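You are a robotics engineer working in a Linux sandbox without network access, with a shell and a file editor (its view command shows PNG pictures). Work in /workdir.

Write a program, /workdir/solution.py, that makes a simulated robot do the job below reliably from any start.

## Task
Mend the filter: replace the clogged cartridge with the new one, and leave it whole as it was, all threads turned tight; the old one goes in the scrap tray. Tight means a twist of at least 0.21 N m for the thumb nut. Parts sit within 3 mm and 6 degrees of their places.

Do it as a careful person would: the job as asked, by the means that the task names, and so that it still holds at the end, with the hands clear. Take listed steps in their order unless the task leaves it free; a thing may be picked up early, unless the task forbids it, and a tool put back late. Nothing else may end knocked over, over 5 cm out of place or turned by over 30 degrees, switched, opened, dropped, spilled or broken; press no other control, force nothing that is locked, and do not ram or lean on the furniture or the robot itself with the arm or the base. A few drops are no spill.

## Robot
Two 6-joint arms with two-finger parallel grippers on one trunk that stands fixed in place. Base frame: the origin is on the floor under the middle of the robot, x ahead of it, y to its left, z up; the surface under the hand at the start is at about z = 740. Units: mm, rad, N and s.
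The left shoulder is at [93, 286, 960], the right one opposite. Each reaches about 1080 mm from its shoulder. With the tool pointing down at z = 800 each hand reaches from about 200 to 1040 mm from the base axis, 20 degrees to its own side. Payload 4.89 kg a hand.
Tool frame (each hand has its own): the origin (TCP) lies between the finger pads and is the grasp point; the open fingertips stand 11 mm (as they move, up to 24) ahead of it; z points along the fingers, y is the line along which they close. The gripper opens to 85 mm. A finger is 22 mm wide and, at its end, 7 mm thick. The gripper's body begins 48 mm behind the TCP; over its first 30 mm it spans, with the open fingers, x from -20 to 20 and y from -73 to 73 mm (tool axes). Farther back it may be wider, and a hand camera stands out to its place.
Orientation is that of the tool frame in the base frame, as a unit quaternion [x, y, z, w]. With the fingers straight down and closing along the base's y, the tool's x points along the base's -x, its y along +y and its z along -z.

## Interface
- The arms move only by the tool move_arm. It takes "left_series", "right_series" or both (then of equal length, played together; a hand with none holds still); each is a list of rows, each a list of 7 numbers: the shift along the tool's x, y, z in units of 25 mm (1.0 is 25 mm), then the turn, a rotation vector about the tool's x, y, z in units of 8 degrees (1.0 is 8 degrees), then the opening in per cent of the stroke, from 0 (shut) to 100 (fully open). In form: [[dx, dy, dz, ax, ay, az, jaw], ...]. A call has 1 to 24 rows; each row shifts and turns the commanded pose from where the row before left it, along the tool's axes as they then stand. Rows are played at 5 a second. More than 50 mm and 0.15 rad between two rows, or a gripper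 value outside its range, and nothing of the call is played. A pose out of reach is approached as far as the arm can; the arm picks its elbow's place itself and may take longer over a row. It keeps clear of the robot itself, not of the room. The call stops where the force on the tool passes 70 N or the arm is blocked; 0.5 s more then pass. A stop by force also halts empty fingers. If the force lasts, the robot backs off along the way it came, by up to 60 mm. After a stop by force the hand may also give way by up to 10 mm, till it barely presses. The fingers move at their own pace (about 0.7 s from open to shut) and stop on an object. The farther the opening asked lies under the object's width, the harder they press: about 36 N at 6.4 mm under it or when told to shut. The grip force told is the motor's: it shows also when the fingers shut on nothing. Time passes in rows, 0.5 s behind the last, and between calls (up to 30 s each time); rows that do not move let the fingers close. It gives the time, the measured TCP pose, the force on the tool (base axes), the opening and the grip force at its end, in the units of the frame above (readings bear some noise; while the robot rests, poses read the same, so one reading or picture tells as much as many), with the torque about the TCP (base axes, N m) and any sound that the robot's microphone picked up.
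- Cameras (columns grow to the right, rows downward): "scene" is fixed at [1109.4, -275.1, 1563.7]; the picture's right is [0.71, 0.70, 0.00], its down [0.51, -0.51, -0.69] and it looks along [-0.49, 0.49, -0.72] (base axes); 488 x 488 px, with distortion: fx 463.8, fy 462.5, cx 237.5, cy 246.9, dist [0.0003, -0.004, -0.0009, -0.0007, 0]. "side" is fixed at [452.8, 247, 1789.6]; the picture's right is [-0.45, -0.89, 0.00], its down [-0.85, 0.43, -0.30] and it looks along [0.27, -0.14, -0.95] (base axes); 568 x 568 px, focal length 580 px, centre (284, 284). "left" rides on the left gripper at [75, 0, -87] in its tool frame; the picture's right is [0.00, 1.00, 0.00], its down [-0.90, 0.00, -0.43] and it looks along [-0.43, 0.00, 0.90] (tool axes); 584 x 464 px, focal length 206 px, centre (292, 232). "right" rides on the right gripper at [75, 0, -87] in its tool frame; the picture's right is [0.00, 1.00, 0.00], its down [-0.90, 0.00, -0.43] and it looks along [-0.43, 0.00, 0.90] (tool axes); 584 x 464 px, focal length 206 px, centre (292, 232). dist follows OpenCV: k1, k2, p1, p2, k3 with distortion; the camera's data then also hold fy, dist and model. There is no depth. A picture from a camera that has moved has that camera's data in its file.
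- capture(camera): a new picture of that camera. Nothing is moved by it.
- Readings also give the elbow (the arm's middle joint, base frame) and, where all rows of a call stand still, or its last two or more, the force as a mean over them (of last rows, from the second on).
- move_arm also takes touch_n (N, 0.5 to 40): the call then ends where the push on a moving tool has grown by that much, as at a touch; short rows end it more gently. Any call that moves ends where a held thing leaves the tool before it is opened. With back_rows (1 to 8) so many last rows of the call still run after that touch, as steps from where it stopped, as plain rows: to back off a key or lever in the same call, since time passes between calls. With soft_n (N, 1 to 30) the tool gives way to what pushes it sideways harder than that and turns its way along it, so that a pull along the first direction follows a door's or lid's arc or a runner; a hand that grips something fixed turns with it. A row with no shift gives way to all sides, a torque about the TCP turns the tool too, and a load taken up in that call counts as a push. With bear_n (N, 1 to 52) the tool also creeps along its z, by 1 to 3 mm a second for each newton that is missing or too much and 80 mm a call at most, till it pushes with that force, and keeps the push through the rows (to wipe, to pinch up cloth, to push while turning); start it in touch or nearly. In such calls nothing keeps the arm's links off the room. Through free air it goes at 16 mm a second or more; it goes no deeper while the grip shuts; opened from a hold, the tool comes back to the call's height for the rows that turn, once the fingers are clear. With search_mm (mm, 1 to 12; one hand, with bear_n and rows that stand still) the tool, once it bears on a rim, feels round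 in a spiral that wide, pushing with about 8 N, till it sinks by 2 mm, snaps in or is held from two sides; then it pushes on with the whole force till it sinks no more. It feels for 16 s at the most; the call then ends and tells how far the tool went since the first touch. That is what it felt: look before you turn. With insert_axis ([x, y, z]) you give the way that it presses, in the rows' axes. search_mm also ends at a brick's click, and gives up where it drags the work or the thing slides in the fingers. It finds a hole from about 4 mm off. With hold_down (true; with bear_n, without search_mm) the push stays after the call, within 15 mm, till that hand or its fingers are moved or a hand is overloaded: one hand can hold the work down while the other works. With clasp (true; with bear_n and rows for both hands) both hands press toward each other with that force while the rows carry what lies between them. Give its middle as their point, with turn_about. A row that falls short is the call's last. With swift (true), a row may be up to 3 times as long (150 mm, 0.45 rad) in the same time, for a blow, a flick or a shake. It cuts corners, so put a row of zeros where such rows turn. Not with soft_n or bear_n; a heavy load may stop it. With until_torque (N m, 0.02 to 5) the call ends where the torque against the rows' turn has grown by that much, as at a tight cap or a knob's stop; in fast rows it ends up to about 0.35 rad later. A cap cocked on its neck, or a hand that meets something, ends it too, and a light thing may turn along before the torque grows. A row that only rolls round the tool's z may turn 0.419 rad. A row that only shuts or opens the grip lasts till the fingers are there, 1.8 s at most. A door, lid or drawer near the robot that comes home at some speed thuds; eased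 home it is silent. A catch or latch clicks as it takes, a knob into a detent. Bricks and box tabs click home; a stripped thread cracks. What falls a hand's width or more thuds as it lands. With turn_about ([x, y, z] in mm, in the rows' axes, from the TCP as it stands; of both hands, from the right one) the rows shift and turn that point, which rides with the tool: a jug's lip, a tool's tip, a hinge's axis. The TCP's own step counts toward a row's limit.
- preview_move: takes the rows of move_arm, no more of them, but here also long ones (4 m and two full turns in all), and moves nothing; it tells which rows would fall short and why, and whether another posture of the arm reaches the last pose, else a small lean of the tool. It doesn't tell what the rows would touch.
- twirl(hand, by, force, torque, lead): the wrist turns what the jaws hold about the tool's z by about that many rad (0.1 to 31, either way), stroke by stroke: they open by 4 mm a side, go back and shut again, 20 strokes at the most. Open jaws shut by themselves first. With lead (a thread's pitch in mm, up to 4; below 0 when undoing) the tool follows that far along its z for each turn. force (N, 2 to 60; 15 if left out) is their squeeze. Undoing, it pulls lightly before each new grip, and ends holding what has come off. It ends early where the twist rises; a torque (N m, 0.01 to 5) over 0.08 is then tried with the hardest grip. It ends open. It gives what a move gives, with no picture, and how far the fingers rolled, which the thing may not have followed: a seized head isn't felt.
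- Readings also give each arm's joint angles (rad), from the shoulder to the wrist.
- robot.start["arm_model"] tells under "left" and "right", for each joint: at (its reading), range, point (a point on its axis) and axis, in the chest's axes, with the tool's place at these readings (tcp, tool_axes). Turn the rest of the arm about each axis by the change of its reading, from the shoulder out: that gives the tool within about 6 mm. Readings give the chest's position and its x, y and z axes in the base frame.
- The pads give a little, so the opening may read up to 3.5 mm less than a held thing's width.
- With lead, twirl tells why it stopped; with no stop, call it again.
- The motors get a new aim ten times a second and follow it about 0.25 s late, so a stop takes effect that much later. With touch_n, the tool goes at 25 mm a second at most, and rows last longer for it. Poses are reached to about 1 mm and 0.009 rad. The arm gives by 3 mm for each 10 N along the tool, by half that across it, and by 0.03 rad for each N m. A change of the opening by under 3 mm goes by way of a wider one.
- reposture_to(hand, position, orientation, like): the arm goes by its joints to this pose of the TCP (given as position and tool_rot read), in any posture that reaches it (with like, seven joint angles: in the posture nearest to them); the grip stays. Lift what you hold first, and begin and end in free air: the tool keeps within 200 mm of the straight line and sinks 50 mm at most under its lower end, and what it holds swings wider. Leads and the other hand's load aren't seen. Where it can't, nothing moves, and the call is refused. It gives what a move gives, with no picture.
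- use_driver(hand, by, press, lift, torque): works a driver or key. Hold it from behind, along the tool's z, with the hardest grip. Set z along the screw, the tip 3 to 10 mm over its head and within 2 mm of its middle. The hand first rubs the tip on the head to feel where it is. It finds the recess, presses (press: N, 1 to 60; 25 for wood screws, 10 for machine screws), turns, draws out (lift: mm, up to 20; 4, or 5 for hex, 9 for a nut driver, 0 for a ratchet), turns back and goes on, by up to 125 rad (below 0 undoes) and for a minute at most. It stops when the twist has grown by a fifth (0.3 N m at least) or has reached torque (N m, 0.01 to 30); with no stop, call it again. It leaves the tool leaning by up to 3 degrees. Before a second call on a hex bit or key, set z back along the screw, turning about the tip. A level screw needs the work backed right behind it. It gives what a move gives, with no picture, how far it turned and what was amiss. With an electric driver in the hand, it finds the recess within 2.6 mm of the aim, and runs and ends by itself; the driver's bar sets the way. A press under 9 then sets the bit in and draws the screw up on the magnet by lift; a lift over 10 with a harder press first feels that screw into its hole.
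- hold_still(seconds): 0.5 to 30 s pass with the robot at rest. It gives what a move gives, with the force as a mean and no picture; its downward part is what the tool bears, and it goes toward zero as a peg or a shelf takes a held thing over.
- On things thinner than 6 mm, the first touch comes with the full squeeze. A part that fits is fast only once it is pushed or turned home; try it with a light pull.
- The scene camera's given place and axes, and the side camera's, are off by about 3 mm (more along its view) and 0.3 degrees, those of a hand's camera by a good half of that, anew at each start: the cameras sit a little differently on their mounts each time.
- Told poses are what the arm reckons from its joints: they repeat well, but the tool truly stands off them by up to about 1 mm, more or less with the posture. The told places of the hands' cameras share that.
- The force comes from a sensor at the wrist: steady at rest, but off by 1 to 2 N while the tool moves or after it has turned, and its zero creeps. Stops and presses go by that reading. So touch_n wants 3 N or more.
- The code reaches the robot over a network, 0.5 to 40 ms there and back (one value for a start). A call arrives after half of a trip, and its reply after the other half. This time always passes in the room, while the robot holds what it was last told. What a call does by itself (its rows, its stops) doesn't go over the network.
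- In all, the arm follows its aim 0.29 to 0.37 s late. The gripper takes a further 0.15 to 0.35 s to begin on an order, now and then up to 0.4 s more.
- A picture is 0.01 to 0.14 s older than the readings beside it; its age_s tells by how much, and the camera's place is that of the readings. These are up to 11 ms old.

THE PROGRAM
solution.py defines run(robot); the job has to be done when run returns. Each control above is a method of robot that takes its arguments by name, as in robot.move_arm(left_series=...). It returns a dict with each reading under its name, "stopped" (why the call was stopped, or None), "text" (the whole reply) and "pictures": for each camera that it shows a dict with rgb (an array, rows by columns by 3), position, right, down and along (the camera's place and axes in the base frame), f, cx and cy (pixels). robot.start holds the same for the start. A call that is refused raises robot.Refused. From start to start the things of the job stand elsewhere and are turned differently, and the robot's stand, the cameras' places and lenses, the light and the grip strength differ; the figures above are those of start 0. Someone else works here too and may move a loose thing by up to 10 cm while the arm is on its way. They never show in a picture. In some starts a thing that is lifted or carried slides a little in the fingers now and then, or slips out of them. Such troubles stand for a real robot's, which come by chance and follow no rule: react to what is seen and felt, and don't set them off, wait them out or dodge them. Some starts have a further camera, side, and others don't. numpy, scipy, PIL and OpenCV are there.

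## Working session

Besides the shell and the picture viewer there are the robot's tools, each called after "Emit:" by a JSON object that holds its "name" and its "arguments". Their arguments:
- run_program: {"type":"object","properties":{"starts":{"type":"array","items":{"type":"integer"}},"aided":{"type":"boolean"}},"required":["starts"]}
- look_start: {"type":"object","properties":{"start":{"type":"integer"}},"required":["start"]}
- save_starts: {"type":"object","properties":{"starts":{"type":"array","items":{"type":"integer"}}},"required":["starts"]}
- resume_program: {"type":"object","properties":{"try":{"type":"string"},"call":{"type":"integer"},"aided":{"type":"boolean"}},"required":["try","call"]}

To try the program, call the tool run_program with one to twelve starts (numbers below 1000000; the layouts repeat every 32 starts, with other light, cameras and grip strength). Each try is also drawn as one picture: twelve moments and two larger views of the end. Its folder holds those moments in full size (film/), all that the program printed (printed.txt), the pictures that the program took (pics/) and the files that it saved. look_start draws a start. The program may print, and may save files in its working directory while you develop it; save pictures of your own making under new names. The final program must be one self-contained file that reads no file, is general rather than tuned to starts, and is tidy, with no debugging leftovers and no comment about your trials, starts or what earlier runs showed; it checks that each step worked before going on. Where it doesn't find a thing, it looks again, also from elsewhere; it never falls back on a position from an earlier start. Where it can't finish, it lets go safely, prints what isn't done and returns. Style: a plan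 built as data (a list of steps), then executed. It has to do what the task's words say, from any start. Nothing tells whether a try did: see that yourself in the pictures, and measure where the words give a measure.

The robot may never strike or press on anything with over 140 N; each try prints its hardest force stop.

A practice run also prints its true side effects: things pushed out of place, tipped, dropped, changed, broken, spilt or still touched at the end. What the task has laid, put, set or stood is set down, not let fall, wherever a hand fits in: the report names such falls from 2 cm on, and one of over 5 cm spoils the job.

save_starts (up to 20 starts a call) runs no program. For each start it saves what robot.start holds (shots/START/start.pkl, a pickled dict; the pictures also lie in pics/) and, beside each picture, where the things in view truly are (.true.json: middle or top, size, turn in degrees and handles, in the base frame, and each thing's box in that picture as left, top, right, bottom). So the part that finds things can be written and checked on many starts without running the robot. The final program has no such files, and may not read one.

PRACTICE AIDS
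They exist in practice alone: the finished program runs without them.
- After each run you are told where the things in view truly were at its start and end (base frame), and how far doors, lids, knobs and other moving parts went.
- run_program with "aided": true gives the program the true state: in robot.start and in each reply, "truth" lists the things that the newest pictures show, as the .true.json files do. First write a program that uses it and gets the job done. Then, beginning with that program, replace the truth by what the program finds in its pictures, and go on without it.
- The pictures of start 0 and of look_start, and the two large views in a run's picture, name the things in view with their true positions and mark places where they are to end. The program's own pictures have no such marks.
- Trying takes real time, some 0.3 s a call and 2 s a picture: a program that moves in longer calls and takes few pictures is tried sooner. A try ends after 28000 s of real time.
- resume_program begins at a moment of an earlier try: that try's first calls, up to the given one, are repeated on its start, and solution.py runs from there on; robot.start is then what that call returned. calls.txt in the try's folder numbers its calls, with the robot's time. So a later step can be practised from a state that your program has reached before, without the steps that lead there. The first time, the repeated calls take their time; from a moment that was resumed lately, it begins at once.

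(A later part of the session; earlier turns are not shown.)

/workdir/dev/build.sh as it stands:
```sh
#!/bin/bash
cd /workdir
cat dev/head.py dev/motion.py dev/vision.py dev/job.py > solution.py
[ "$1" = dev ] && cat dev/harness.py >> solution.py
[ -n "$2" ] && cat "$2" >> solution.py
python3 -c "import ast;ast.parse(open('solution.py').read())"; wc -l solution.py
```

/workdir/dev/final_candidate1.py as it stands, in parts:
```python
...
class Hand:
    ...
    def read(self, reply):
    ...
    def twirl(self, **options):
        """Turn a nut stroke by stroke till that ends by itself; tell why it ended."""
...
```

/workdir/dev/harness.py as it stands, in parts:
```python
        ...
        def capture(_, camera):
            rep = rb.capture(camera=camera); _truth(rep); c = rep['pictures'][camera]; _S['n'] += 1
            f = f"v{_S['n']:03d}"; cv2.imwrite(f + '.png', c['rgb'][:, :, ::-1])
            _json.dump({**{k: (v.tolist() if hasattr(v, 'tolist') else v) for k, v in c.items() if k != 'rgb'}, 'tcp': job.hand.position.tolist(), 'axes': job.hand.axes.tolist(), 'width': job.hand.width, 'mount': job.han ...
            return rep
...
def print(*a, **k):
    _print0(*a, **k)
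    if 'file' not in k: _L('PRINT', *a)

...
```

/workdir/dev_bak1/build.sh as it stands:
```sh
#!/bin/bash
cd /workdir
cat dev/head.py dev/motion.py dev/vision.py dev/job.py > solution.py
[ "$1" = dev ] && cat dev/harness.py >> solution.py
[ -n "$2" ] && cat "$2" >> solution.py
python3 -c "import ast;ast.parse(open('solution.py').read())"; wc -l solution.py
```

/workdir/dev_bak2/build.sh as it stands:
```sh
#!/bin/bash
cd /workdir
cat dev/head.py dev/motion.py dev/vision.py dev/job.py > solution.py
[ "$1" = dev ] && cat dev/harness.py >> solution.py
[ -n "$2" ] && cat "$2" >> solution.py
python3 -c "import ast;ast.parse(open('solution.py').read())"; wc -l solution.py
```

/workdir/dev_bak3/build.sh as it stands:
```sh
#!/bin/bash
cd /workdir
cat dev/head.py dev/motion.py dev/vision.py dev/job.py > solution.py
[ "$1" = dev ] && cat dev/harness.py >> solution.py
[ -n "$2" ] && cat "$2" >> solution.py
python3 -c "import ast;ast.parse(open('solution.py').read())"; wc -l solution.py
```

Emit:
{"name": "run_program", "arguments": {"starts": [192,195,197,203,206,209], "aided": true}}

```text
start 192: the program ran to its end; ended at 1076 s after 456 calls; force stops 0; side effects: none; picture: runs/029_start192/film.png
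truly, at the start (base frame, mm): new cartridge middle [730.0, 32.0, 775.0], turned 153.0 degrees; press plate middle [810.0, 200.0, 850.0], turned -90.0 degrees; filter bowl middle [810.0, 200.0, 820.0], turned -90.0 degrees; thumb nut middle [810.0, 200.0, 876.0], turned -90.0 degrees; clogged cartridge middle [810.0, 200.0, 809.0], turned -90.0 degrees; scrap top [621.0, 23.0, 744.0], turned -89.0 degrees; scrap tray middle [621.0, 23.0, 755.0], turned -89.0 degrees
truly, at the end (base frame, mm): new cartridge middle [809.0, 200.0, 809.0], turned 148.0 degrees; press plate middle [809.0, 200.0, 850.0], turned -90.0 degrees; filter bowl middle [810.0, 200.0, 820.0], turned 28.0 degrees; thumb nut middle [810.0, 200.0, 876.0], turned -120.0 degrees; clogged cartridge middle [622.0, 23.0, 779.0], turned 29.0 degrees; scrap top [621.0, 23.0, 744.0], turned -89.0 degrees
[forced straight drop of bowl] put the filter bowl aside: the filter bowl slipped out of the fingers
[forced tilt drop of old] put the clogged cartridge in the scrap tray: the clogged cartridge slipped out of the fingers
[forced tilt drop of new] put the new cartridge on the filter: the new cartridge slipped out of the fingers
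[forced straight drop of new] put the new cartridge on the filter: the new cartridge slipped out of the fingers
put the filter bowl on the filter: the filter bowl slipped out of the fingers
[forced straight drop of bowl] put the filter bowl on the filter: the filter bowl slipped out of the fingers
The filter is mended.

start 195: the program ran to its end; ended at 1112 s after 458 calls; force stops 0; side effects: none; picture: runs/029_start195/film.png
truly, at the start (base frame, mm): new cartridge middle [644.0, 321.0, 775.0], turned 54.0 degrees; press plate middle [760.0, 250.0, 850.0], turned -90.0 degrees; filter bowl middle [760.0, 250.0, 820.0], turned -90.0 degrees; thumb nut middle [760.0, 250.0, 876.0], turned -90.0 degrees; clogged cartridge middle [760.0, 250.0, 809.0], turned -90.0 degrees; scrap top [737.0, -19.0, 744.0], turned -145.0 degrees; scrap tray middle [737.0, -19.0, 755.0], turned -145.0 degrees
truly, at the end (base frame, mm): new cartridge middle [760.0, 250.0, 809.0], turned 26.0 degrees; press plate middle [759.0, 250.0, 850.0], turned -90.0 degrees; filter bowl middle [760.0, 250.0, 820.0], turned 32.0 degrees; thumb nut middle [760.0, 250.0, 876.0], turned -122.0 degrees; clogged cartridge middle [738.0, -22.0, 779.0], turned -80.0 degrees; scrap top [737.0, -19.0, 744.0], turned -145.0 degrees
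[forced straight drop of bowl] put the filter bowl aside: the filter bowl slipped out of the fingers
[forced tilt drop of old] put the clogged cartridge in the scrap tray: the clogged cartridge slipped out of the fingers
[forced tilt drop of new] put the new cartridge on the filter: the new cartridge slipped out of the fingers
[forced straight drop of new] put the new cartridge on the filter: the new cartridge slipped out of the fingers
put the new cartridge on the filter: the new cartridge isn't where it was
[forced tilt drop of bowl] put the filter bowl on the filter: the filter bowl slipped out of the fingers
[forced straight drop of bowl] put the filter bowl on the filter: the filter bowl slipped out of the fingers
The filter is mended.

start 197: the program ran to its end; ended at 1077 s after 460 calls; force stops 0; side effects: none; picture: runs/029_start197/film.png
truly, at the start (base frame, mm): new cartridge middle [768.0, 277.0, 775.0], turned 3.0 degrees; filter bowl middle [860.0, 200.0, 820.0], turned -90.0 degrees; thumb nut middle [860.0, 200.0, 876.0], turned -90.0 degrees; clogged cartridge middle [860.0, 200.0, 809.0], turned -90.0 degrees; scrap top [797.0, -69.0, 744.0], turned -99.0 degrees; scrap tray middle [797.0, -69.0, 755.0], turned -99.0 degrees
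truly, at the end (base frame, mm): new cartridge middle [860.0, 200.0, 809.0], turned 13.0 degrees; filter bowl middle [860.0, 200.0, 820.0], turned 120.0 degrees; thumb nut middle [860.0, 200.0, 876.0], turned -118.0 degrees; clogged cartridge middle [799.0, -69.0, 779.0], turned -91.0 degrees; scrap top [797.0, -69.0, 744.0], turned -99.0 degrees
[forced straight drop of bowl] put the filter bowl aside: the filter bowl slipped out of the fingers
[forced straight drop of plate] put the press plate aside: the press plate slipped out of the fingers
[forced straight drop of old] put the clogged cartridge in the scrap tray: the clogged cartridge slipped out of the fingers
[forced tilt drop of new] put the new cartridge on the filter: the new cartridge slipped out of the fingers
put the new cartridge on the filter: the new cartridge isn't where it was
search; put the filter bowl on the filter: the filter bowl isn't where it was
[forced tilt drop of bowl] put the filter bowl on the filter: the filter bowl slipped out of the fingers
put the filter bowl on the filter: the filter bowl slipped out of the fingers
The filter is mended.

start 203: the program ran to its end; ended at 1066 s after 441 calls; force stops 0; side effects: none; picture: runs/029_start203/film.png
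truly, at the start (base frame, mm): new cartridge middle [883.0, 37.0, 775.0], turned -70.0 degrees; press plate middle [760.0, 150.0, 850.0], turned -90.0 degrees; filter bowl middle [760.0, 150.0, 820.0], turned -90.0 degrees; thumb nut middle [760.0, 150.0, 876.0], turned -90.0 degrees; clogged cartridge middle [760.0, 150.0, 809.0], turned -90.0 degrees; scrap top [606.0, -7.0, 744.0], turned -87.0 degrees
truly, at the end (base frame, mm): new cartridge middle [760.0, 151.0, 809.0], turned -63.0 degrees; press plate middle [760.0, 150.0, 850.0], turned -90.0 degrees; filter bowl middle [761.0, 150.0, 820.0], turned 11.0 degrees; thumb nut middle [760.0, 150.0, 876.0], turned -119.0 degrees; clogged cartridge middle [607.0, -9.0, 779.0], turned -98.0 degrees; scrap top [606.0, -7.0, 744.0], turned -87.0 degrees
[forced straight drop of bowl] put the filter bowl aside: the filter bowl slipped out of the fingers
[forced tilt drop of old] put the clogged cartridge in the scrap tray: the clogged cartridge slipped out of the fingers
[forced tilt drop of new] put the new cartridge on the filter: the new cartridge slipped out of the fingers
[forced straight drop of new] put the new cartridge on the filter: the new cartridge slipped out of the fingers
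[forced tilt drop of bowl] put the filter bowl on the filter: the filter bowl slipped out of the fingers
The filter is mended.

start 206: the program ran to its end; ended at 1017 s after 419 calls; force stops 0; side effects: none; picture: runs/029_start206/film.png
truly, at the start (base frame, mm): new cartridge middle [905.0, 50.0, 775.0], turned 11.0 degrees; press plate middle [810.0, 100.0, 850.0], turned -90.0 degrees; filter bowl middle [810.0, 100.0, 820.0], turned -90.0 degrees; thumb nut middle [810.0, 100.0, 876.0], turned -90.0 degrees; clogged cartridge middle [810.0, 100.0, 809.0], turned -90.0 degrees; scrap top [646.0, 34.0, 744.0], turned 15.0 degrees; scrap tray middle [646.0, 34.0, 755.0], turned 15.0 degrees
truly, at the end (base frame, mm): new cartridge middle [809.0, 100.0, 809.0], turned -10.0 degrees; press plate middle [810.0, 100.0, 850.0], turned -90.0 degrees; filter bowl middle [810.0, 100.0, 820.0], turned 22.0 degrees; thumb nut middle [810.0, 100.0, 876.0], turned -119.0 degrees; clogged cartridge middle [646.0, 34.0, 779.0], turned -129.0 degrees; scrap top [646.0, 34.0, 744.0], turned 15.0 degrees
[forced straight drop of bowl] put the filter bowl aside: the filter bowl slipped out of the fingers
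[forced tilt drop of old] put the clogged cartridge in the scrap tray: the clogged cartridge slipped out of the fingers
[forced tilt drop of new] put the new cartridge on the filter: the new cartridge slipped out of the fingers
put the new cartridge on the filter: the new cartridge isn't where it was
[forced tilt drop of bowl] put the filter bowl on the filter: the filter bowl slipped out of the fingers
[forced straight drop of bowl] put the filter bowl on the filter: the filter bowl slipped out of the fingers
The filter is mended.

start 209: the program ran to its end; ended at 1284 s after 557 calls; force stops 0; side effects: none; picture: runs/029_start209/film.png
truly, at the start (base frame, mm): new cartridge middle [857.0, 94.0, 775.0], turned 152.0 degrees; filter bowl middle [760.0, 200.0, 820.0], turned -90.0 degrees; thumb nut middle [760.0, 200.0, 876.0], turned -90.0 degrees; clogged cartridge middle [760.0, 200.0, 809.0], turned -90.0 degrees; scrap top [617.0, 59.0, 744.0], turned 65.0 degrees; scrap tray middle [617.0, 59.0, 755.0], turned 65.0 degrees
truly, at the end (base frame, mm): new cartridge middle [760.0, 200.0, 809.0], turned 148.0 degrees; press plate middle [760.0, 200.0, 850.0], turned -90.0 degrees; filter bowl middle [760.0, 200.0, 820.0], turned 56.0 degrees; thumb nut middle [760.0, 200.0, 876.0], turned -159.0 degrees; clogged cartridge middle [619.0, 59.0, 779.0], turned -73.0 degrees; scrap top [617.0, 59.0, 744.0], turned 65.0 degrees
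[forced straight drop of bowl] put the filter bowl aside: the filter bowl slipped out of the fingers
[forced tilt drop of old] put the clogged cartridge in the scrap tray: the clogged cartridge slipped out of the fingers
[forced tilt drop of new] put the new cartridge on the filter: the new cartridge slipped out of the fingers
put the new cartridge on the filter: the new cartridge isn't where it was
[forced tilt drop of bowl] put the filter bowl on the filter: the filter bowl slipped out of the fingers
[forced straight drop of bowl] put the filter bowl on the filter: the filter bowl slipped out of the fingers
put the filter bowl on the filter: the filter bowl slipped out of the fingers
put the thumb nut on the filter: the thumb nut slipped out of the fingers
put the thumb nut on the filter: the thumb nut stood on its head
The filter is mended.
```

```bash
cd /workdir && tail -42 runs/029_start209/log.txt | cut -c1-230; tail -12 runs/029_start209/calls.txt | cut -c1-220; ls runs/029_start209 | grep -v '^v' 
```

```text
[ 940.1]  look v094 l [ 535.8  199.2 1052.4] [0. 0.] 
[ 942.4]  look v095 l [ 512.6  231.6 1053. ] [0. 0.] 
[ 942.4]  spot nut [437.3 232.5]  -> [437.4 231.8 757.5] err [-0.6 -1.2 -0.5] tilt 180
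[ 949.8]  look v096 l [512.4 231.8 932.5] [0. 0.] 
[ 949.8]  spot nut [437.4 231.8 757.5]  -> [437.6 232.1 757.5] err [-0.4 -0.9 -0.5] tilt 180
[ 949.8]  choose_grip nut [437.6 232.1 757.5] rod  -> [0. 0.]
[ 958.8]  look v097 l [437.5 231.6 795.7] [0. 0.] 
[ 963.3]  look v098 l [ 512.6  232.3 1052.4] [0. 0.] 
[ 963.3]  plan_turn nut [437.6 232.1 757.5] [0. 0. 1.]  -> ((array([434.2, 244.6, 766.5]), np.float64(1.8325957145940461), np.float64(-0.7853981633974483)), (array([389.8, 278. , 768.5]), np.float64(-1.5707963267948966), np.float6
[ 982.2]  turning_height nut (array([434.2, 244.6, 766.5]), np.float64(1.8325957145940461), np.float64(-0.7853981633974483)) (array([389.8, 278. , 768.5]), np.float64(-1.5707963267948966), np.float64(0.7853981633974483))  -> 113.0
[1000.4]   TRUE moved thumb nut [399. 261. 757.] [407. 261. 757.] tilt 90
[1000.4]  release lost  -> None
[1000.4] PRINT put the thumb nut on the filter: the thumb nut stood on its head
[1006.0]  find_on_rod nut  -> None
[1017.1]  look v099 l [464.7 278.  933.1] [0. 0.] 
[1017.1]  spot nut [390.2 278.1 770. ]  -> None
[1019.5]  look v100 l [ 465.3  278.1 1052.3] [0. 0.] 
[1019.5]  spot nut [390.2 278.1 770. ]  -> None
[1021.4]  look v101 l [ 465.3  278.1 1052.3] [0. 0.] 
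[1021.4]  spot_fallen nut [390.2 278.1 770. ] 200  -> (array([405.2, 260.6]), array([ 0.,  1., -0.]))
[1024.8]  look v102 l [ 480.3  259.9 1052.8] [0. 0.] 
[1024.8]  spot_fallen nut [405.2 260.6] 200  -> (array([405.2, 260.6]), array([ 0.,  1., -0.]))
[1024.8]  spot nut [405.2 260.6]  -> None
[1024.8]  plan_turn nut [405.2 260.6] [ 0.  1. -0.]  -> ((array([405.2, 242.6, 768.5]), np.float64(1.5707963267948963), np.float64(0.7853981633974483)), (array([416.4, 322.5, 766.5]), np.float64(1.8325957145940461), np.float64(-0.
[1044.2]  turning_height nut (array([405.2, 242.6, 768.5]), np.float64(1.5707963267948963), np.float64(0.7853981633974483)) (array([416.4, 322.5, 766.5]), np.float64(1.8325957145940461), np.float64(-0.7853981633974483))  -> 53.0
[1055.4]  release lost  -> None
[1060.3]  look v103 l [491.1 322.7 932.7] [0. 0.] 
[1060.3]  spot nut [416.2 322.5 767.5]  -> [418.8 310.6 757.5] err [-0.2 -0.4 -0.5] tilt 0
[1062.3]  look v104 l [494.3 310.3 932.6] [0. 0.] 
[1062.3]  spot nut [418.8 310.6 757.5]  -> [418.7 310.7 757.5] err [-0.3 -0.3 -0.5] tilt 0
[1062.3]  choose_grip nut [418.7 310.7 757.5] rod  -> [0. 0.]
[1072.0]  look v105 l [418.8 310.9 795.8] [0. 0.] 
[1077.0]  look v106 l [418.9 311.  764.5] [0. 0.] nut w33.5 slide -0.5 err [-0.3  0.  -0. ] tilt 1
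[1082.2]  look v107 l [418.4 311.  924. ] [0. 0.] nut w33.5 slide -1.0 err [-0.8  0.   0. ] tilt 1
[1087.5]  look v108 l [759.9 198.6 925. ] [0. 0.] nut w33.5 slide -1.5 err [-0.3 -0.4  0.5] tilt 1
[1094.9]   look v109 l [759.7 200.  898.8] [-0. -0.] nut w33.5 slide -0.5 err [-0.5  0.   0.3] tilt 0
[1094.9]  sink [759.8 200.  884.5] 7.0  -> 0.8015095344733254
[1097.2] shift nut rod  -> None
[1270.3]  stopped: the twist at the wrist rose to the torque asked for [759.9 199.9 891.6]
[1270.3] twirl {'by': 31, 'lead': 1.25, 'torque': 0.35} -> ('the twist at the wrist rose to the torque asked for', array([759.9, 199.9, 891.6]), 49.7)
[1279.6] nut_top  -> [759.8 200.  884.7]
[1284.2] PRINT The filter is mended.
546 1166.9 s twirl
547 1232.7 s twirl
548 1270.3 s twirl
549 1271.9 s move_arm
550 1273.0 s move_arm
551 1274.3 s move_arm
552 1275.2 s move_arm
553 1278.7 s move_arm
554 1279.6 s move_arm
555 1280.5 s move_arm
556 1282.1 s move_arm
557 1284.2 s move_arm
calls.txt
film
film.png
log.txt
pics
printed.txt
solution.py
```

View /workdir/runs/029_start209/film.png

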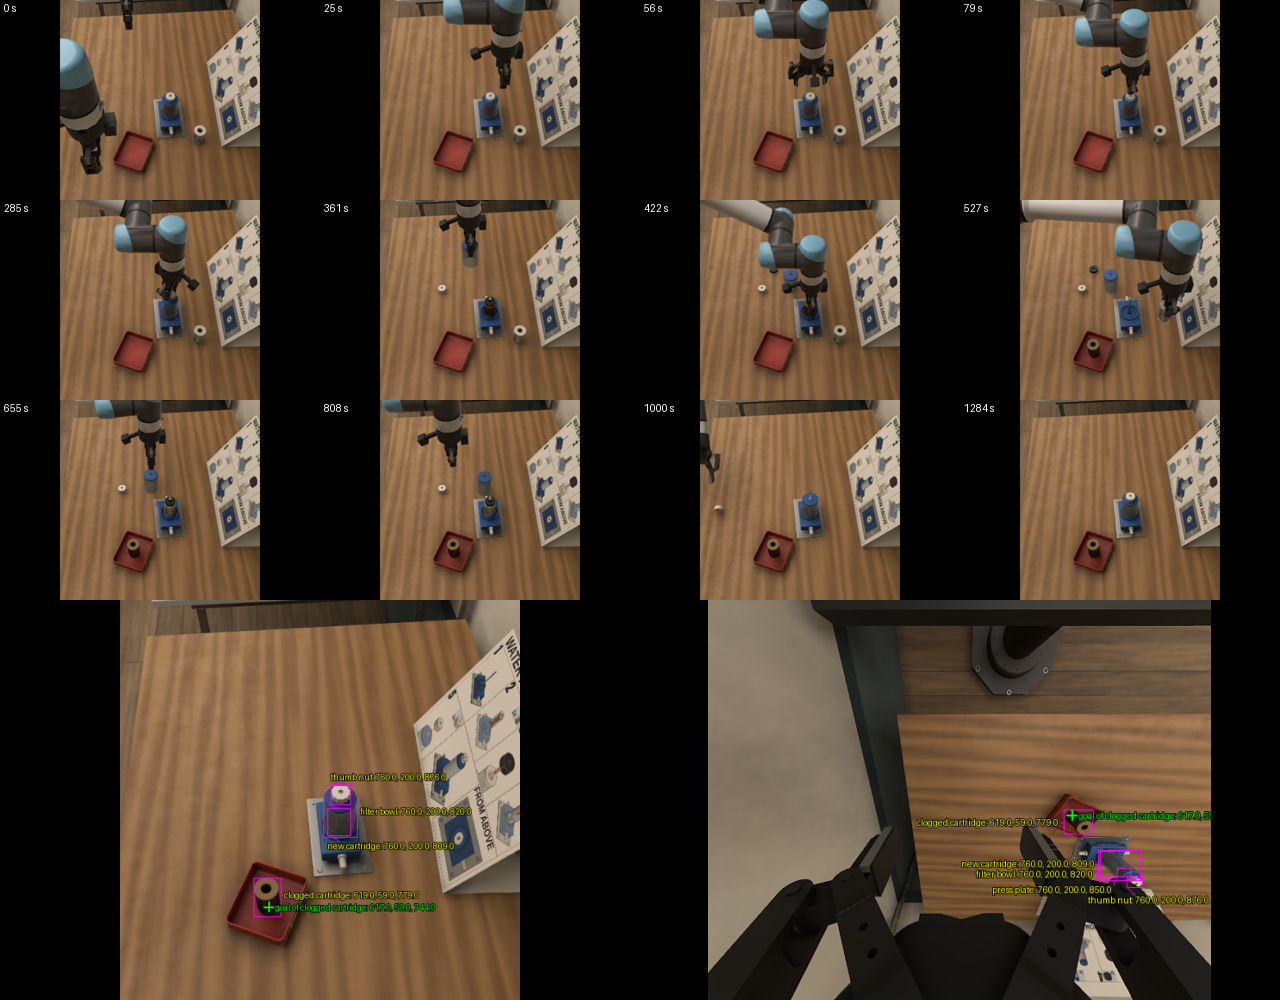

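```bash
cd /workdir && python3 - <<'E'
import glob,json,os,re
for d in sorted(glob.glob('runs/0[12]*_start*')):
    l=d+'/log.txt'
    if not os.path.exists(l): continue
    t=open(l).read()
    m=re.findall(r"\[ *([\d.]+)\] *twirl \{'by': 31[^\n]*",t)
    tw=[x for x in t.split('\n') if "twirl {'by': 31" in x]
    print(d[5:], len(tw), tw[-1][:9] if tw else '', re.sub(r'.*array','',tw[-1]) if tw else '')
E
grep -n "twirl" runs/029_start209/calls.txt | tail; grep -n twirl runs/029_start206/calls.txt | tail -7; ls runs/029_start209/film | head -20; cat runs/029_start209/printed.txt | tail -5
```

```text
011_start16 0  
011_start20 3 [ 722.6]  ([610.3, 100.3, 894.1]), 49.1)
013_start11 3 [ 701.2]  ([759.7, 149.7, 891.2]), 48.8)
013_start13 3 [ 760.8]  ([759.5, 149.9, 893.4]), 49.1)
013_start14 3 [ 732.0]  ([810.4,  99.7, 893.4]), 48.8)
013_start15 3 [ 758.7]  ([860. , 149.7, 893.6]), 48.8)
013_start16 3 [ 737.9]  ([860. , 100.6, 892.2]), 48.8)
013_start21 3 [ 745.3]  ([809.4, 149.7, 891.7]), 48.7)
013_start4 3 [ 738.4]  ([809.8, 150. , 891.8]), 48.7)
013_start5 3 [ 736.7]  ([859.6, 199.9, 891.6]), 49.8)
013_start6 0  
013_start7 3 [ 733.6]  ([760.5, 100. , 895.7]), 48.9)
013_start8 3 [ 765.1]  ([760.8, 149.9, 892.7]), 48.7)
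013_start9 3 [ 766.3]  ([910.1, 199.6, 891.6]), 48.8)
015_start32 1 [ 790.5]  ([809.6, 199.5, 894.9]), 49.1)
015_start33 1 [ 903.5]  ([759.9,  99.6, 894.1]), 49.3)
015_start34 1 [ 725.6]  ([810.2, 249.9, 893. ]), 49.0)
015_start35 1 [ 872.5]  ([760. , 250.1, 891.3]), 48.7)
015_start42 0  
015_start44 1 [ 781.2]  ([810. , 249.8, 895.1]), 48.8)
015_start49 1 [ 725.2]  ([759.8, 200. , 891.7]), 48.9)
015_start50 1 [ 815.4]  ([759.3, 249.7, 894.2]), 48.9)
015_start51 1 [ 800.5]  ([810.1, 199.9, 894.8]), 48.8)
015_start52 1 [ 749.9]  ([610.4,  99.6, 893.7]), 48.8)
015_start53 1 [ 750.2]  ([809.5, 150. , 892.9]), 49.0)
015_start6 1 [ 789.0]  ([810.1, 199.9, 894.7]), 49.3)
016_start64 0  
016_start66 0  
016_start69 0  
016_start70 0  
016_start72 0  
016_start75 0  
016_start78 0  
016_start81 0  
017_start101 1 [1010.4]  ([860.3, 200.6, 891.8]), 49.9)
017_start102 0  
017_start104 0  
017_start107 0  
017_start110 0  
017_start113 0  
017_start96 0  
017_start98 0  
019_start102 0  
019_start104 1 [1097.5]  ([759.7, 150.5, 892.6]), 48.6)
019_start107 1 [1094.4]  ([760.1, 149.4, 891.9]), 48.6)
019_start113 1 [ 977.3]  ([759.1, 200.3, 891.7]), 48.7)
019_start115 0  
019_start117 1 [1134.1]  ([810.4, 149.7, 892.5]), 48.8)
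019_start96 1 [1113.9]  ([810.3, 199.9, 893.3]), 48.8)
019_start98 1 [ 992.9]  ([810.1, 249.8, 894. ]), 48.7)
020_start102 0  
020_start108 1 [1035.0]  ([809.9, 249.7, 895.1]), 49.2)
020_start114 1 [1101.3]  ([760.4, 250. , 892.7]), 48.8)
020_start115 1 [1219.5]  ([810.1, 201. , 892.7]), 50.2)
020_start116 1 [ 971.0]  ([610. , 100.1, 894.3]), 48.6)
020_start97 1 [1168.9]  ([760.2,  99.8, 892.2]), 48.8)
020_start98 1 [1071.6]  ([809.9, 249.8, 892.7]), 48.7)
020_start99 1 [1030.5]  ([759.8, 250.2, 892.2]), 48.9)
021_start100 2 [1362.6]  ([810.2, 149.4, 891.6]), 48.6)
021_start103 2 [1321.2]  ([760.1, 100.4, 895.1]), 48.8)
021_start112 0  
021_start116 2 [1255.1]  ([610.2,  99.6, 893.6]), 48.6)
021_start117 2 [1587.7]  ([810. , 149.4, 894.1]), 48.8)
021_start96 2 [1316.4]  ([810.4, 199.9, 895.5]), 48.8)
022_start128 0  
022_start131 0  
022_start133 0  
022_start136 0  
022_start139 0  
022_start144 0  
023_start129 0  
023_start130 0  
023_start131 0  
023_start132 0  
023_start136 0  
023_start137 0  
023_start140 0  
023_start144 0  
024_start129 0  
024_start130 0  
024_start134 0  
024_start135 0  
024_start137 0  
024_start138 0  
024_start140 0  
024_start141 0  
024_start142 0  
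024_start143 0  
025_start148 1 [ 790.1]  ([609.9,  99.6, 891.8]), 48.7)
025_start149 0  
025_start164 0  
025_start167 1 [ 737.6]  ([760.2, 100.1, 892.1]), 48.8)
025_start176 0  
026_start149 1 [ 825.9]  ([809.9, 150. , 893.5]), 49.1)
026_start164 1 [ 832.7]  ([810.9, 150.2, 891.6]), 49.0)
026_start175 1 [ 917.9]  ([859.7, 149.8, 895.5]), 48.8)
026_start176 1 [ 950.4]  ([860.2,  99.3, 891.9]), 49.0)
027_start160 1 [ 733.0]  ([809.5, 200. , 892. ]), 49.0)
027_start164 1 [ 731.9]  ([810.7, 150. , 891.9]), 49.0)
027_start170 1 [ 740.2]  ([810. , 149.9, 891.7]), 49.6)
027_start173 1 [ 737.1]  ([759.9, 149.7, 894.8]), 48.9)
028_start160 1 [ 824.9]  ([809.4, 200. , 891.8]), 50.0)
028_start162 0  
028_start164 0  
028_start170 1 [ 829.7]  ([810.2, 149.9, 894.7]), 48.8)
028_start173 1 [ 820.8]  ([760. , 149.9, 892.2]), 50.0)
028_start174 0  
029_start192 1 [1061.6]  ([809.7, 200. , 894.4]), 48.7)
029_start195 1 [1097.8]  ([759.2, 250.5, 891. ]), 48.7)
029_start197 1 [1063.2]  ([860.6, 199.9, 892.2]), 48.8)
029_start203 1 [1052.3]  ([760.1, 149.9, 893.1]), 49.1)
029_start206 1 [1003.3]  ([810.1, 100. , 891.6]), 48.9)
029_start209 1 [1270.3]  ([759.9, 199.9, 891.6]), 49.7)
58:58 156.2 s twirl
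59:59 222.2 s twirl
60:60 285.4 s twirl
546:546 1166.9 s twirl
547:547 1232.7 s twirl
548:548 1270.3 s twirl
54:54 146.0 s twirl
55:55 210.6 s twirl
56:56 271.6 s twirl
408:408 901.2 s twirl
409:409 967.2 s twirl
410:410 1003.3 s twirl
00_0s.png
01_25s.png
02_56s.png
03_79s.png
04_285s.png
05_361s.png
06_422s.png
07_527s.png
08_655s.png
09_808s.png
10_1000s.png
11_1284s.png
[forced straight drop of bowl] put the filter bowl on the filter: the filter bowl slipped out of the fingers
put the filter bowl on the filter: the filter bowl slipped out of the fingers
put the thumb nut on the filter: the thumb nut slipped out of the fingers
put the thumb nut on the filter: the thumb nut stood on its head
The filter is mended.
```

```bash
cd /workdir && cat > solution.py <<'E'
import numpy as np
def nut(rep):
    t = rep.get('truth') or []
    t = t.get('things', t) if isinstance(t, dict) else t
    return [(x['name'], x.get('centre'), x.get('turn', x.get('yaw')), {k:v for k,v in x.items() if k not in ('name','centre','box','size','handles')}) for x in t if 'nut' in x['name']]
def run(robot):
    print(robot.start['text'][:600])
    print(nut(robot.capture(camera='scene')))
    r = robot.twirl(hand='left', by=31, lead=1.25, torque=0.35)
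    print(r['text'][:1200])
    print(nut(robot.capture(camera='scene')))
    for tq in (0.21, 0.35, 0.5, 0.7, 1.0):
        r = robot.twirl(hand='left', by=1.0, lead=1.25, torque=tq)
        print(tq, r['stopped'], [l for l in r['text'].split('\n') if 'sound' in l or 'roll' in l or 'heard' in l])
        print(nut(robot.capture(camera='scene')))
E
```

```text
(no output)
```

Emit:
{"name": "resume_program", "arguments": {"try": "runs/029_start209", "call": 547, "aided": true}}

```text
start 209: the program ran to its end; ended at 1336 s after 13 calls; force stops 0; side effects: none; picture: runs/030_start209/film.png
truly, at the start (base frame, mm): new cartridge middle [857.0, 94.0, 775.0], turned 152.0 degrees; filter bowl middle [760.0, 200.0, 820.0], turned -90.0 degrees; thumb nut middle [760.0, 200.0, 876.0], turned -90.0 degrees; clogged cartridge middle [760.0, 200.0, 809.0], turned -90.0 degrees; scrap top [617.0, 59.0, 744.0], turned 65.0 degrees; scrap tray middle [617.0, 59.0, 755.0], turned 65.0 degrees
truly, at the end (base frame, mm): new cartridge middle [760.0, 200.0, 809.0], turned 148.0 degrees; press plate middle [760.0, 200.0, 850.0], turned -90.0 degrees; filter bowl middle [760.0, 200.0, 820.0], turned 56.0 degrees; thumb nut middle [760.0, 200.0, 876.0], turned -172.0 degrees; clogged cartridge middle [619.0, 59.0, 779.0], turned -73.0 degrees; scrap top [617.0, 59.0, 744.0], turned 65.0 degrees; scrap tray middle [617.0, 59.0, 755.0], turned 65.0 degrees; leaflet middle [1047.0, 258.0, 873.0], turned -94.0 degrees
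n: [760.0, 199.9, 892.5]
left_tool_rot: [0.986, 0.169, 0.0, -0.001]
left_ft_force: [0.3, -1.9, -1.1]
left_mean force: [0.19, -1.8, -1.07]
left_wrist_torque: [0.13, 0.07, -0.04]
left_width: 50.0
left_grip_force: 0.0
left_joint angles: [0.122, 0.668, 0.0, 1.319, 1.988, 1.573, -2.681]
left_elbow: [321.1, 381.1, 1294.0]
right_position: [409.7, -294.1, 1139.7]
right_tool_rot: [0.001, 1.0, 0.001, 0.001]
right_ft_force: [0.4, -1.1, -0.8]
right_mean force: [0.41, -0.89, -0.52]
right_wrist_torque: [0.15, 0.06, 0.02]
right_width: 85.3
right_grip_force: 0.0
right_joint angles: [-
[('thumb nut', [760.0, 200.0, 877.0], 73.0, {'yaw': 73.0, 'tilt': 0, 'foot_top_z': [868.0, 886.0]})]
time: 1270.1
left_position: [759.8, 200.0, 891.4]
left_tool_rot: [-0.182, 0.983, -0.001, -0.003]
left_ft_force: [-0.2, 0.3, 0.4]
left_mean force: [-0.21, 0.31, 0.48]
left_wrist_torque: [-0.03, -0.06, -0.01]
left_width: 49.7
left_grip_force: 0.1
left_joint angles: [0.12, 0.672, 0.0, 1.316, 1.981, 1.567, 0.487]
left_elbow: [321.9, 380.9, 1293.0]
right_position: [409.7, -294.1, 1139.7]
right_tool_rot: [0.001, 1.0, 0.001, 0.001]
right_ft_force: [0.0, -1.3, 0.0]
right_mean force: [0.27, -1.29, -0.2]
right_wrist_torque: [0.18, 0.01, 0.02]
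right_width: 85.3
right_grip_force: 0.1
right_joint angles: [-0.024, -0.347, 0.0, 1.862, 1.515, 1.569, -0.023]
right_elbow: [-84.7, -409.9, 1360.0]
chest position: [-0.2, -0.0, 960.1]
chest axes: [[1.0, 0.0, 0.0], [0.0, 1.0, 0.0], [0.0, 0.0, 1.0]]
fingers rolled: 3.927
strokes: 4
stopped: the twist at the wrist rose to the torque asked for
[('thumb nut', [760.0, 200.0, 876.0], -160.0, {'yaw': -160.0, 'tilt': 0, 'foot_top_z': [867.0, 885.0]})]
0.21 the twist at the wrist rose to the torque asked for ['fingers rolled: 0.0']
[('thumb nut', [760.0, 200.0, 876.0], -160.0, {'yaw': -160.0, 'tilt': 0, 'foot_top_z': [867.0, 885.0]})]
0.35 the twist at the wrist rose to the torque asked for ['fingers rolled: 0.0']
[('thumb nut', [760.0, 200.0, 876.0], -162.0, {'yaw': -162.0, 'tilt': 0, 'foot_top_z': [867.0, 885.0]})]
0.5 the twist at the wrist rose to the torque asked for ['fingers rolled: 0.0']
[('thumb nut', [760.0, 200.0, 876.0], -167.0, {'yaw': -167.0, 'tilt': 0, 'foot_top_z': [867.0, 885.0]})]
0.7 None ['fingers rolled: 0.995']
[('thumb nut', [760.0, 200.0, 876.0], -172.0, {'yaw': -172.0, 'tilt': 0, 'foot_top_z': [867.0, 885.0]})]
1.0 None ['fingers rolled: 0.995']
[('thumb nut', [760.0, 200.0, 876.0], -172.0, {'yaw': -172.0, 'tilt': 0, 'foot_top_z': [867.0, 885.0]})]
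```

```bash
cd /workdir && dev/build.sh && cmp solution.py dev/final_candidate1.py && echo same; tail -5 solution.py
```

```text
1318 solution.py
same
    job, plan = Job(robot), build_plan()
    while plan and perform(job, plan[0]):
        plan.pop(0)
    attempt("take the hand away", job.free_hand)
    print("Not done: " + "; ".join(step.text for step in plan) if plan else "The filter is mended.")
```

Emit:
{"name": "run_program", "arguments": {"starts": [22,23,24,25,26,27,28,29,30,31]}}

```text
start 22: the program ran to its end; ended at 765 s after 268 calls; force stops 0; side effects: none; picture: runs/031_start22/film.png
truly, at the start (base frame, mm): new cartridge middle [820.0, 56.0, 775.0], turned 69.0 degrees; press plate middle [760.0, 250.0, 850.0], turned -90.0 degrees; filter bowl middle [760.0, 250.0, 820.0], turned -90.0 degrees; thumb nut middle [760.0, 250.0, 876.0], turned -90.0 degrees; clogged cartridge middle [760.0, 250.0, 809.0], turned -90.0 degrees; scrap top [678.0, 34.0, 744.0], turned 143.0 degrees; scrap tray middle [678.0, 34.0, 755.0], turned 143.0 degrees
truly, at the end (base frame, mm): new cartridge middle [760.0, 250.0, 809.0], turned 69.0 degrees; press plate middle [760.0, 250.0, 850.0], turned -90.0 degrees; filter bowl middle [760.0, 250.0, 820.0], turned -89.0 degrees; thumb nut middle [760.0, 250.0, 876.0], turned -121.0 degrees; clogged cartridge middle [680.0, 34.0, 779.0], turned -90.0 degrees; scrap top [678.0, 34.0, 744.0], turned 143.0 degrees
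put the filter bowl on the filter: the filter bowl isn't where it was
The filter is mended.

start 23: the program ran to its end; ended at 756 s after 264 calls; force stops 0; side effects: none; picture: runs/031_start23/film.png
truly, at the start (base frame, mm): new cartridge middle [795.0, 57.0, 775.0], turned 54.0 degrees; press plate middle [810.0, 200.0, 850.0], turned -90.0 degrees; filter bowl middle [810.0, 200.0, 820.0], turned -90.0 degrees; thumb nut middle [810.0, 200.0, 876.0], turned -90.0 degrees; clogged cartridge middle [810.0, 200.0, 809.0], turned -90.0 degrees; scrap top [721.0, -72.0, 744.0], turned -15.0 degrees; scrap tray middle [721.0, -72.0, 755.0], turned -15.0 degrees
truly, at the end (base frame, mm): new cartridge middle [810.0, 200.0, 809.0], turned 60.0 degrees; filter bowl middle [810.0, 200.0, 820.0], turned -90.0 degrees; thumb nut middle [810.0, 200.0, 876.0], turned -119.0 degrees; clogged cartridge middle [722.0, -73.0, 779.0], turned -90.0 degrees; scrap top [721.0, -72.0, 744.0], turned -15.0 degrees
The filter is mended.

start 24: the program ran to its end; ended at 1088 s after 431 calls; force stops 0; side effects: none; picture: runs/031_start24/film.png
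truly, at the start (base frame, mm): new cartridge middle [1000.0, -81.0, 775.0], turned -19.0 degrees; press plate middle [860.0, 100.0, 850.0], turned -90.0 degrees; filter bowl middle [860.0, 100.0, 820.0], turned -90.0 degrees; thumb nut middle [860.0, 100.0, 876.0], turned -90.0 degrees; clogged cartridge middle [860.0, 100.0, 809.0], turned -90.0 degrees; scrap top [815.0, -174.0, 744.0], turned -95.0 degrees; scrap tray middle [815.0, -174.0, 755.0], turned -95.0 degrees
truly, at the end (base frame, mm): new cartridge middle [860.0, 100.0, 809.0], turned -65.0 degrees; press plate middle [860.0, 100.0, 850.0], turned -93.0 degrees; filter bowl middle [860.0, 100.0, 820.0], turned -90.0 degrees; thumb nut middle [860.0, 100.0, 876.0], turned -118.0 degrees; clogged cartridge middle [813.0, -176.0, 779.0], turned -105.0 degrees; scrap top [815.0, -174.0, 744.0], turned -95.0 degrees
put the new cartridge on the filter: the fingers met something at the new cartridge
put the new cartridge on the filter: the fingers met something at the new cartridge
put the new cartridge on the filter: the fingers met something at the new cartridge
put the new cartridge on the filter: the fingers met something at the new cartridge
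put the press plate on the filter: the press plate isn't where it was
put the thumb nut on the filter: the thumb nut has slid too far in the fingers
The filter is mended.

start 25: the program ran to its end; ended at 826 s after 313 calls; force stops 0; side effects: none; picture: runs/031_start25/film.png
truly, at the start (base frame, mm): new cartridge middle [897.0, 68.0, 775.0], turned 83.0 degrees; press plate middle [860.0, 200.0, 850.0], turned -90.0 degrees; filter bowl middle [860.0, 200.0, 820.0], turned -90.0 degrees; thumb nut middle [860.0, 200.0, 876.0], turned -90.0 degrees; clogged cartridge middle [860.0, 200.0, 809.0], turned -90.0 degrees; scrap top [1019.0, -77.0, 744.0], turned 166.0 degrees
truly, at the end (base frame, mm): new cartridge middle [860.0, 201.0, 809.0], turned 83.0 degrees; press plate middle [860.0, 200.0, 850.0], turned -120.0 degrees; filter bowl middle [860.0, 200.0, 820.0], turned -90.0 degrees; thumb nut middle [860.0, 200.0, 876.0], turned -120.0 degrees; clogged cartridge middle [1017.0, -75.0, 779.0], turned -90.0 degrees; scrap top [1019.0, -77.0, 744.0], turned 166.0 degrees
put the press plate aside: the press plate slipped out of the fingers
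The filter is mended.

start 26: the program ran to its end; ended at 776 s after 271 calls; force stops 0; side effects: none; picture: runs/031_start26/film.png
truly, at the start (base frame, mm): new cartridge middle [964.0, 176.0, 775.0], turned 153.0 degrees; press plate middle [860.0, 150.0, 850.0], turned -90.0 degrees; filter bowl middle [860.0, 150.0, 820.0], turned -90.0 degrees; thumb nut middle [860.0, 150.0, 876.0], turned -90.0 degrees; clogged cartridge middle [860.0, 150.0, 809.0], turned -90.0 degrees; scrap top [818.0, -141.0, 744.0], turned -55.0 degrees
truly, at the end (base frame, mm): new cartridge middle [860.0, 150.0, 809.0], turned -148.0 degrees; press plate middle [859.0, 150.0, 850.0], turned -90.0 degrees; filter bowl middle [861.0, 150.0, 820.0], turned -90.0 degrees; thumb nut middle [860.0, 150.0, 876.0], turned -118.0 degrees; clogged cartridge middle [822.0, -145.0, 779.0], turned -90.0 degrees; scrap top [818.0, -141.0, 744.0], turned -55.0 degrees
put the new cartridge on the filter: the new cartridge doesn't sit in the fingers as expected
The filter is mended.

start 27: the program ran to its end; ended at 765 s after 266 calls; force stops 0; side effects: none; picture: runs/031_start27/film.png
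truly, at the start (base frame, mm): new cartridge middle [916.0, 281.0, 775.0], turned 163.0 degrees; press plate middle [810.0, 200.0, 850.0], turned -90.0 degrees; filter bowl middle [810.0, 200.0, 820.0], turned -90.0 degrees; thumb nut middle [810.0, 200.0, 876.0], turned -90.0 degrees; clogged cartridge middle [810.0, 200.0, 809.0], turned -90.0 degrees; scrap top [773.0, -94.0, 744.0], turned 149.0 degrees; scrap tray middle [773.0, -94.0, 755.0], turned 149.0 degrees
truly, at the end (base frame, mm): new cartridge middle [810.0, 201.0, 809.0], turned 163.0 degrees; press plate middle [810.0, 200.0, 850.0], turned -90.0 degrees; filter bowl middle [810.0, 200.0, 820.0], turned -90.0 degrees; thumb nut middle [810.0, 200.0, 876.0], turned -120.0 degrees; clogged cartridge middle [775.0, -94.0, 779.0], turned -90.0 degrees; scrap top [773.0, -94.0, 744.0], turned 149.0 degrees
The filter is mended.

start 28: the program ran to its end; ended at 811 s after 269 calls; force stops 0; side effects: none; picture: runs/031_start28/film.png
truly, at the start (base frame, mm): new cartridge middle [877.0, 3.0, 775.0], turned 167.0 degrees; filter bowl middle [860.0, 150.0, 820.0], turned -90.0 degrees; thumb nut middle [860.0, 150.0, 876.0], turned -90.0 degrees; clogged cartridge middle [860.0, 150.0, 809.0], turned -90.0 degrees; scrap top [900.0, -145.0, 744.0], turned -124.0 degrees
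truly, at the end (base frame, mm): new cartridge middle [860.0, 151.0, 809.0], turned 167.0 degrees; filter bowl middle [860.0, 150.0, 820.0], turned -90.0 degrees; thumb nut middle [860.0, 150.0, 876.0], turned -120.0 degrees; clogged cartridge middle [901.0, -147.0, 779.0], turned -105.0 degrees; scrap top [900.0, -145.0, 744.0], turned -124.0 degrees
The filter is mended.

start 29: the program ran to its end; ended at 812 s after 295 calls; force stops 0; side effects: none; picture: runs/031_start29/film.png
truly, at the start (base frame, mm): new cartridge middle [904.0, 290.0, 775.0], turned -168.0 degrees; filter bowl middle [810.0, 250.0, 820.0], turned -90.0 degrees; thumb nut middle [810.0, 250.0, 876.0], turned -90.0 degrees; clogged cartridge middle [810.0, 250.0, 809.0], turned -90.0 degrees; scrap top [862.0, -75.0, 744.0], turned -79.0 degrees
truly, at the end (base frame, mm): new cartridge middle [810.0, 251.0, 809.0], turned -169.0 degrees; filter bowl middle [811.0, 250.0, 820.0], turned -90.0 degrees; thumb nut middle [810.0, 250.0, 876.0], turned -119.0 degrees; clogged cartridge middle [864.0, -74.0, 779.0], turned -90.0 degrees; scrap top [862.0, -75.0, 744.0], turned -79.0 degrees
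put the thumb nut aside: the thumb nut slipped out of the fingers
The filter is mended.

start 30: the program ran to its end; ended at 765 s after 251 calls; force stops 0; side effects: none; picture: runs/031_start30/film.png
truly, at the start (base frame, mm): new cartridge middle [666.0, -80.0, 775.0], turned -100.0 degrees; press plate middle [760.0, 150.0, 850.0], turned -90.0 degrees; filter bowl middle [760.0, 150.0, 820.0], turned -90.0 degrees; thumb nut middle [760.0, 150.0, 876.0], turned -90.0 degrees; clogged cartridge middle [760.0, 150.0, 809.0], turned -90.0 degrees; scrap top [831.0, -82.0, 744.0], turned 134.0 degrees
truly, at the end (base frame, mm): new cartridge middle [760.0, 150.0, 809.0], turned -100.0 degrees; press plate middle [760.0, 150.0, 850.0], turned -90.0 degrees; filter bowl middle [760.0, 150.0, 820.0], turned -90.0 degrees; thumb nut middle [760.0, 150.0, 876.0], turned -121.0 degrees; clogged cartridge middle [832.0, -83.0, 779.0], turned -89.0 degrees; scrap top [831.0, -82.0, 744.0], turned 134.0 degrees
The filter is mended.

start 31: the program ran to its end; ended at 838 s after 302 calls; force stops 0; side effects: none; picture: runs/031_start31/film.png
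truly, at the start (base frame, mm): new cartridge middle [820.0, -70.0, 775.0], turned -75.0 degrees; press plate middle [860.0, 100.0, 850.0], turned -90.0 degrees; filter bowl middle [860.0, 100.0, 820.0], turned -90.0 degrees; thumb nut middle [860.0, 100.0, 876.0], turned -90.0 degrees; clogged cartridge middle [860.0, 100.0, 809.0], turned -90.0 degrees; scrap top [868.0, -240.0, 744.0], turned -111.0 degrees
truly, at the end (base frame, mm): new cartridge middle [860.0, 100.0, 809.0], turned -55.0 degrees; press plate middle [860.0, 100.0, 850.0], turned -90.0 degrees; filter bowl middle [860.0, 100.0, 820.0], turned -90.0 degrees; thumb nut middle [860.0, 100.0, 876.0], turned -117.0 degrees; clogged cartridge middle [868.0, -239.0, 779.0], turned -116.0 degrees; scrap top [868.0, -240.0, 744.0], turned -111.0 degrees
put the clogged cartridge in the scrap tray: the clogged cartridge slipped out of the fingers
put the new cartridge on the filter: the new cartridge isn't where it was
The filter is mended.
```

```bash
cd /workdir && cmp solution.py dev/final_candidate1.py && echo same; ls runs/031_start24 runs/031_start24/film; ls runs/031_start24/pics | wc -l; ls runs/031_start24/pics | head -8; cat dev/mont.py
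```

```text
same
runs/031_start24:
calls.txt
film
film.png
pics
printed.txt
solution.py

runs/031_start24/film:
00_0s.png
01_28s.png
02_46s.png
03_69s.png
04_217s.png
05_312s.png
06_390s.png
07_467s.png
08_582s.png
09_727s.png
10_854s.png
11_1088s.png
176
000_left.json
000_left.png
000_right.json
000_right.png
000_scene.json
000_scene.png
000_side.json
000_side.png
import sys
from PIL import Image
# usage: mont.py out cols scale x0 y0 x1 y1 files...
out, cols, sc = sys.argv[1], int(sys.argv[2]), float(sys.argv[3])
box = tuple(map(int, sys.argv[4:8])); fs = sys.argv[8:]
w, h = int((box[2]-box[0])*sc), int((box[3]-box[1])*sc)
W = Image.new('RGB', (w*cols, h*((len(fs)+cols-1)//cols)))
for i, f in enumerate(fs): W.paste(Image.open(f).convert('RGB').crop(box).resize((w,h), Image.LANCZOS), ((i%cols)*w, (i//cols)*h))
W.save(out)
```

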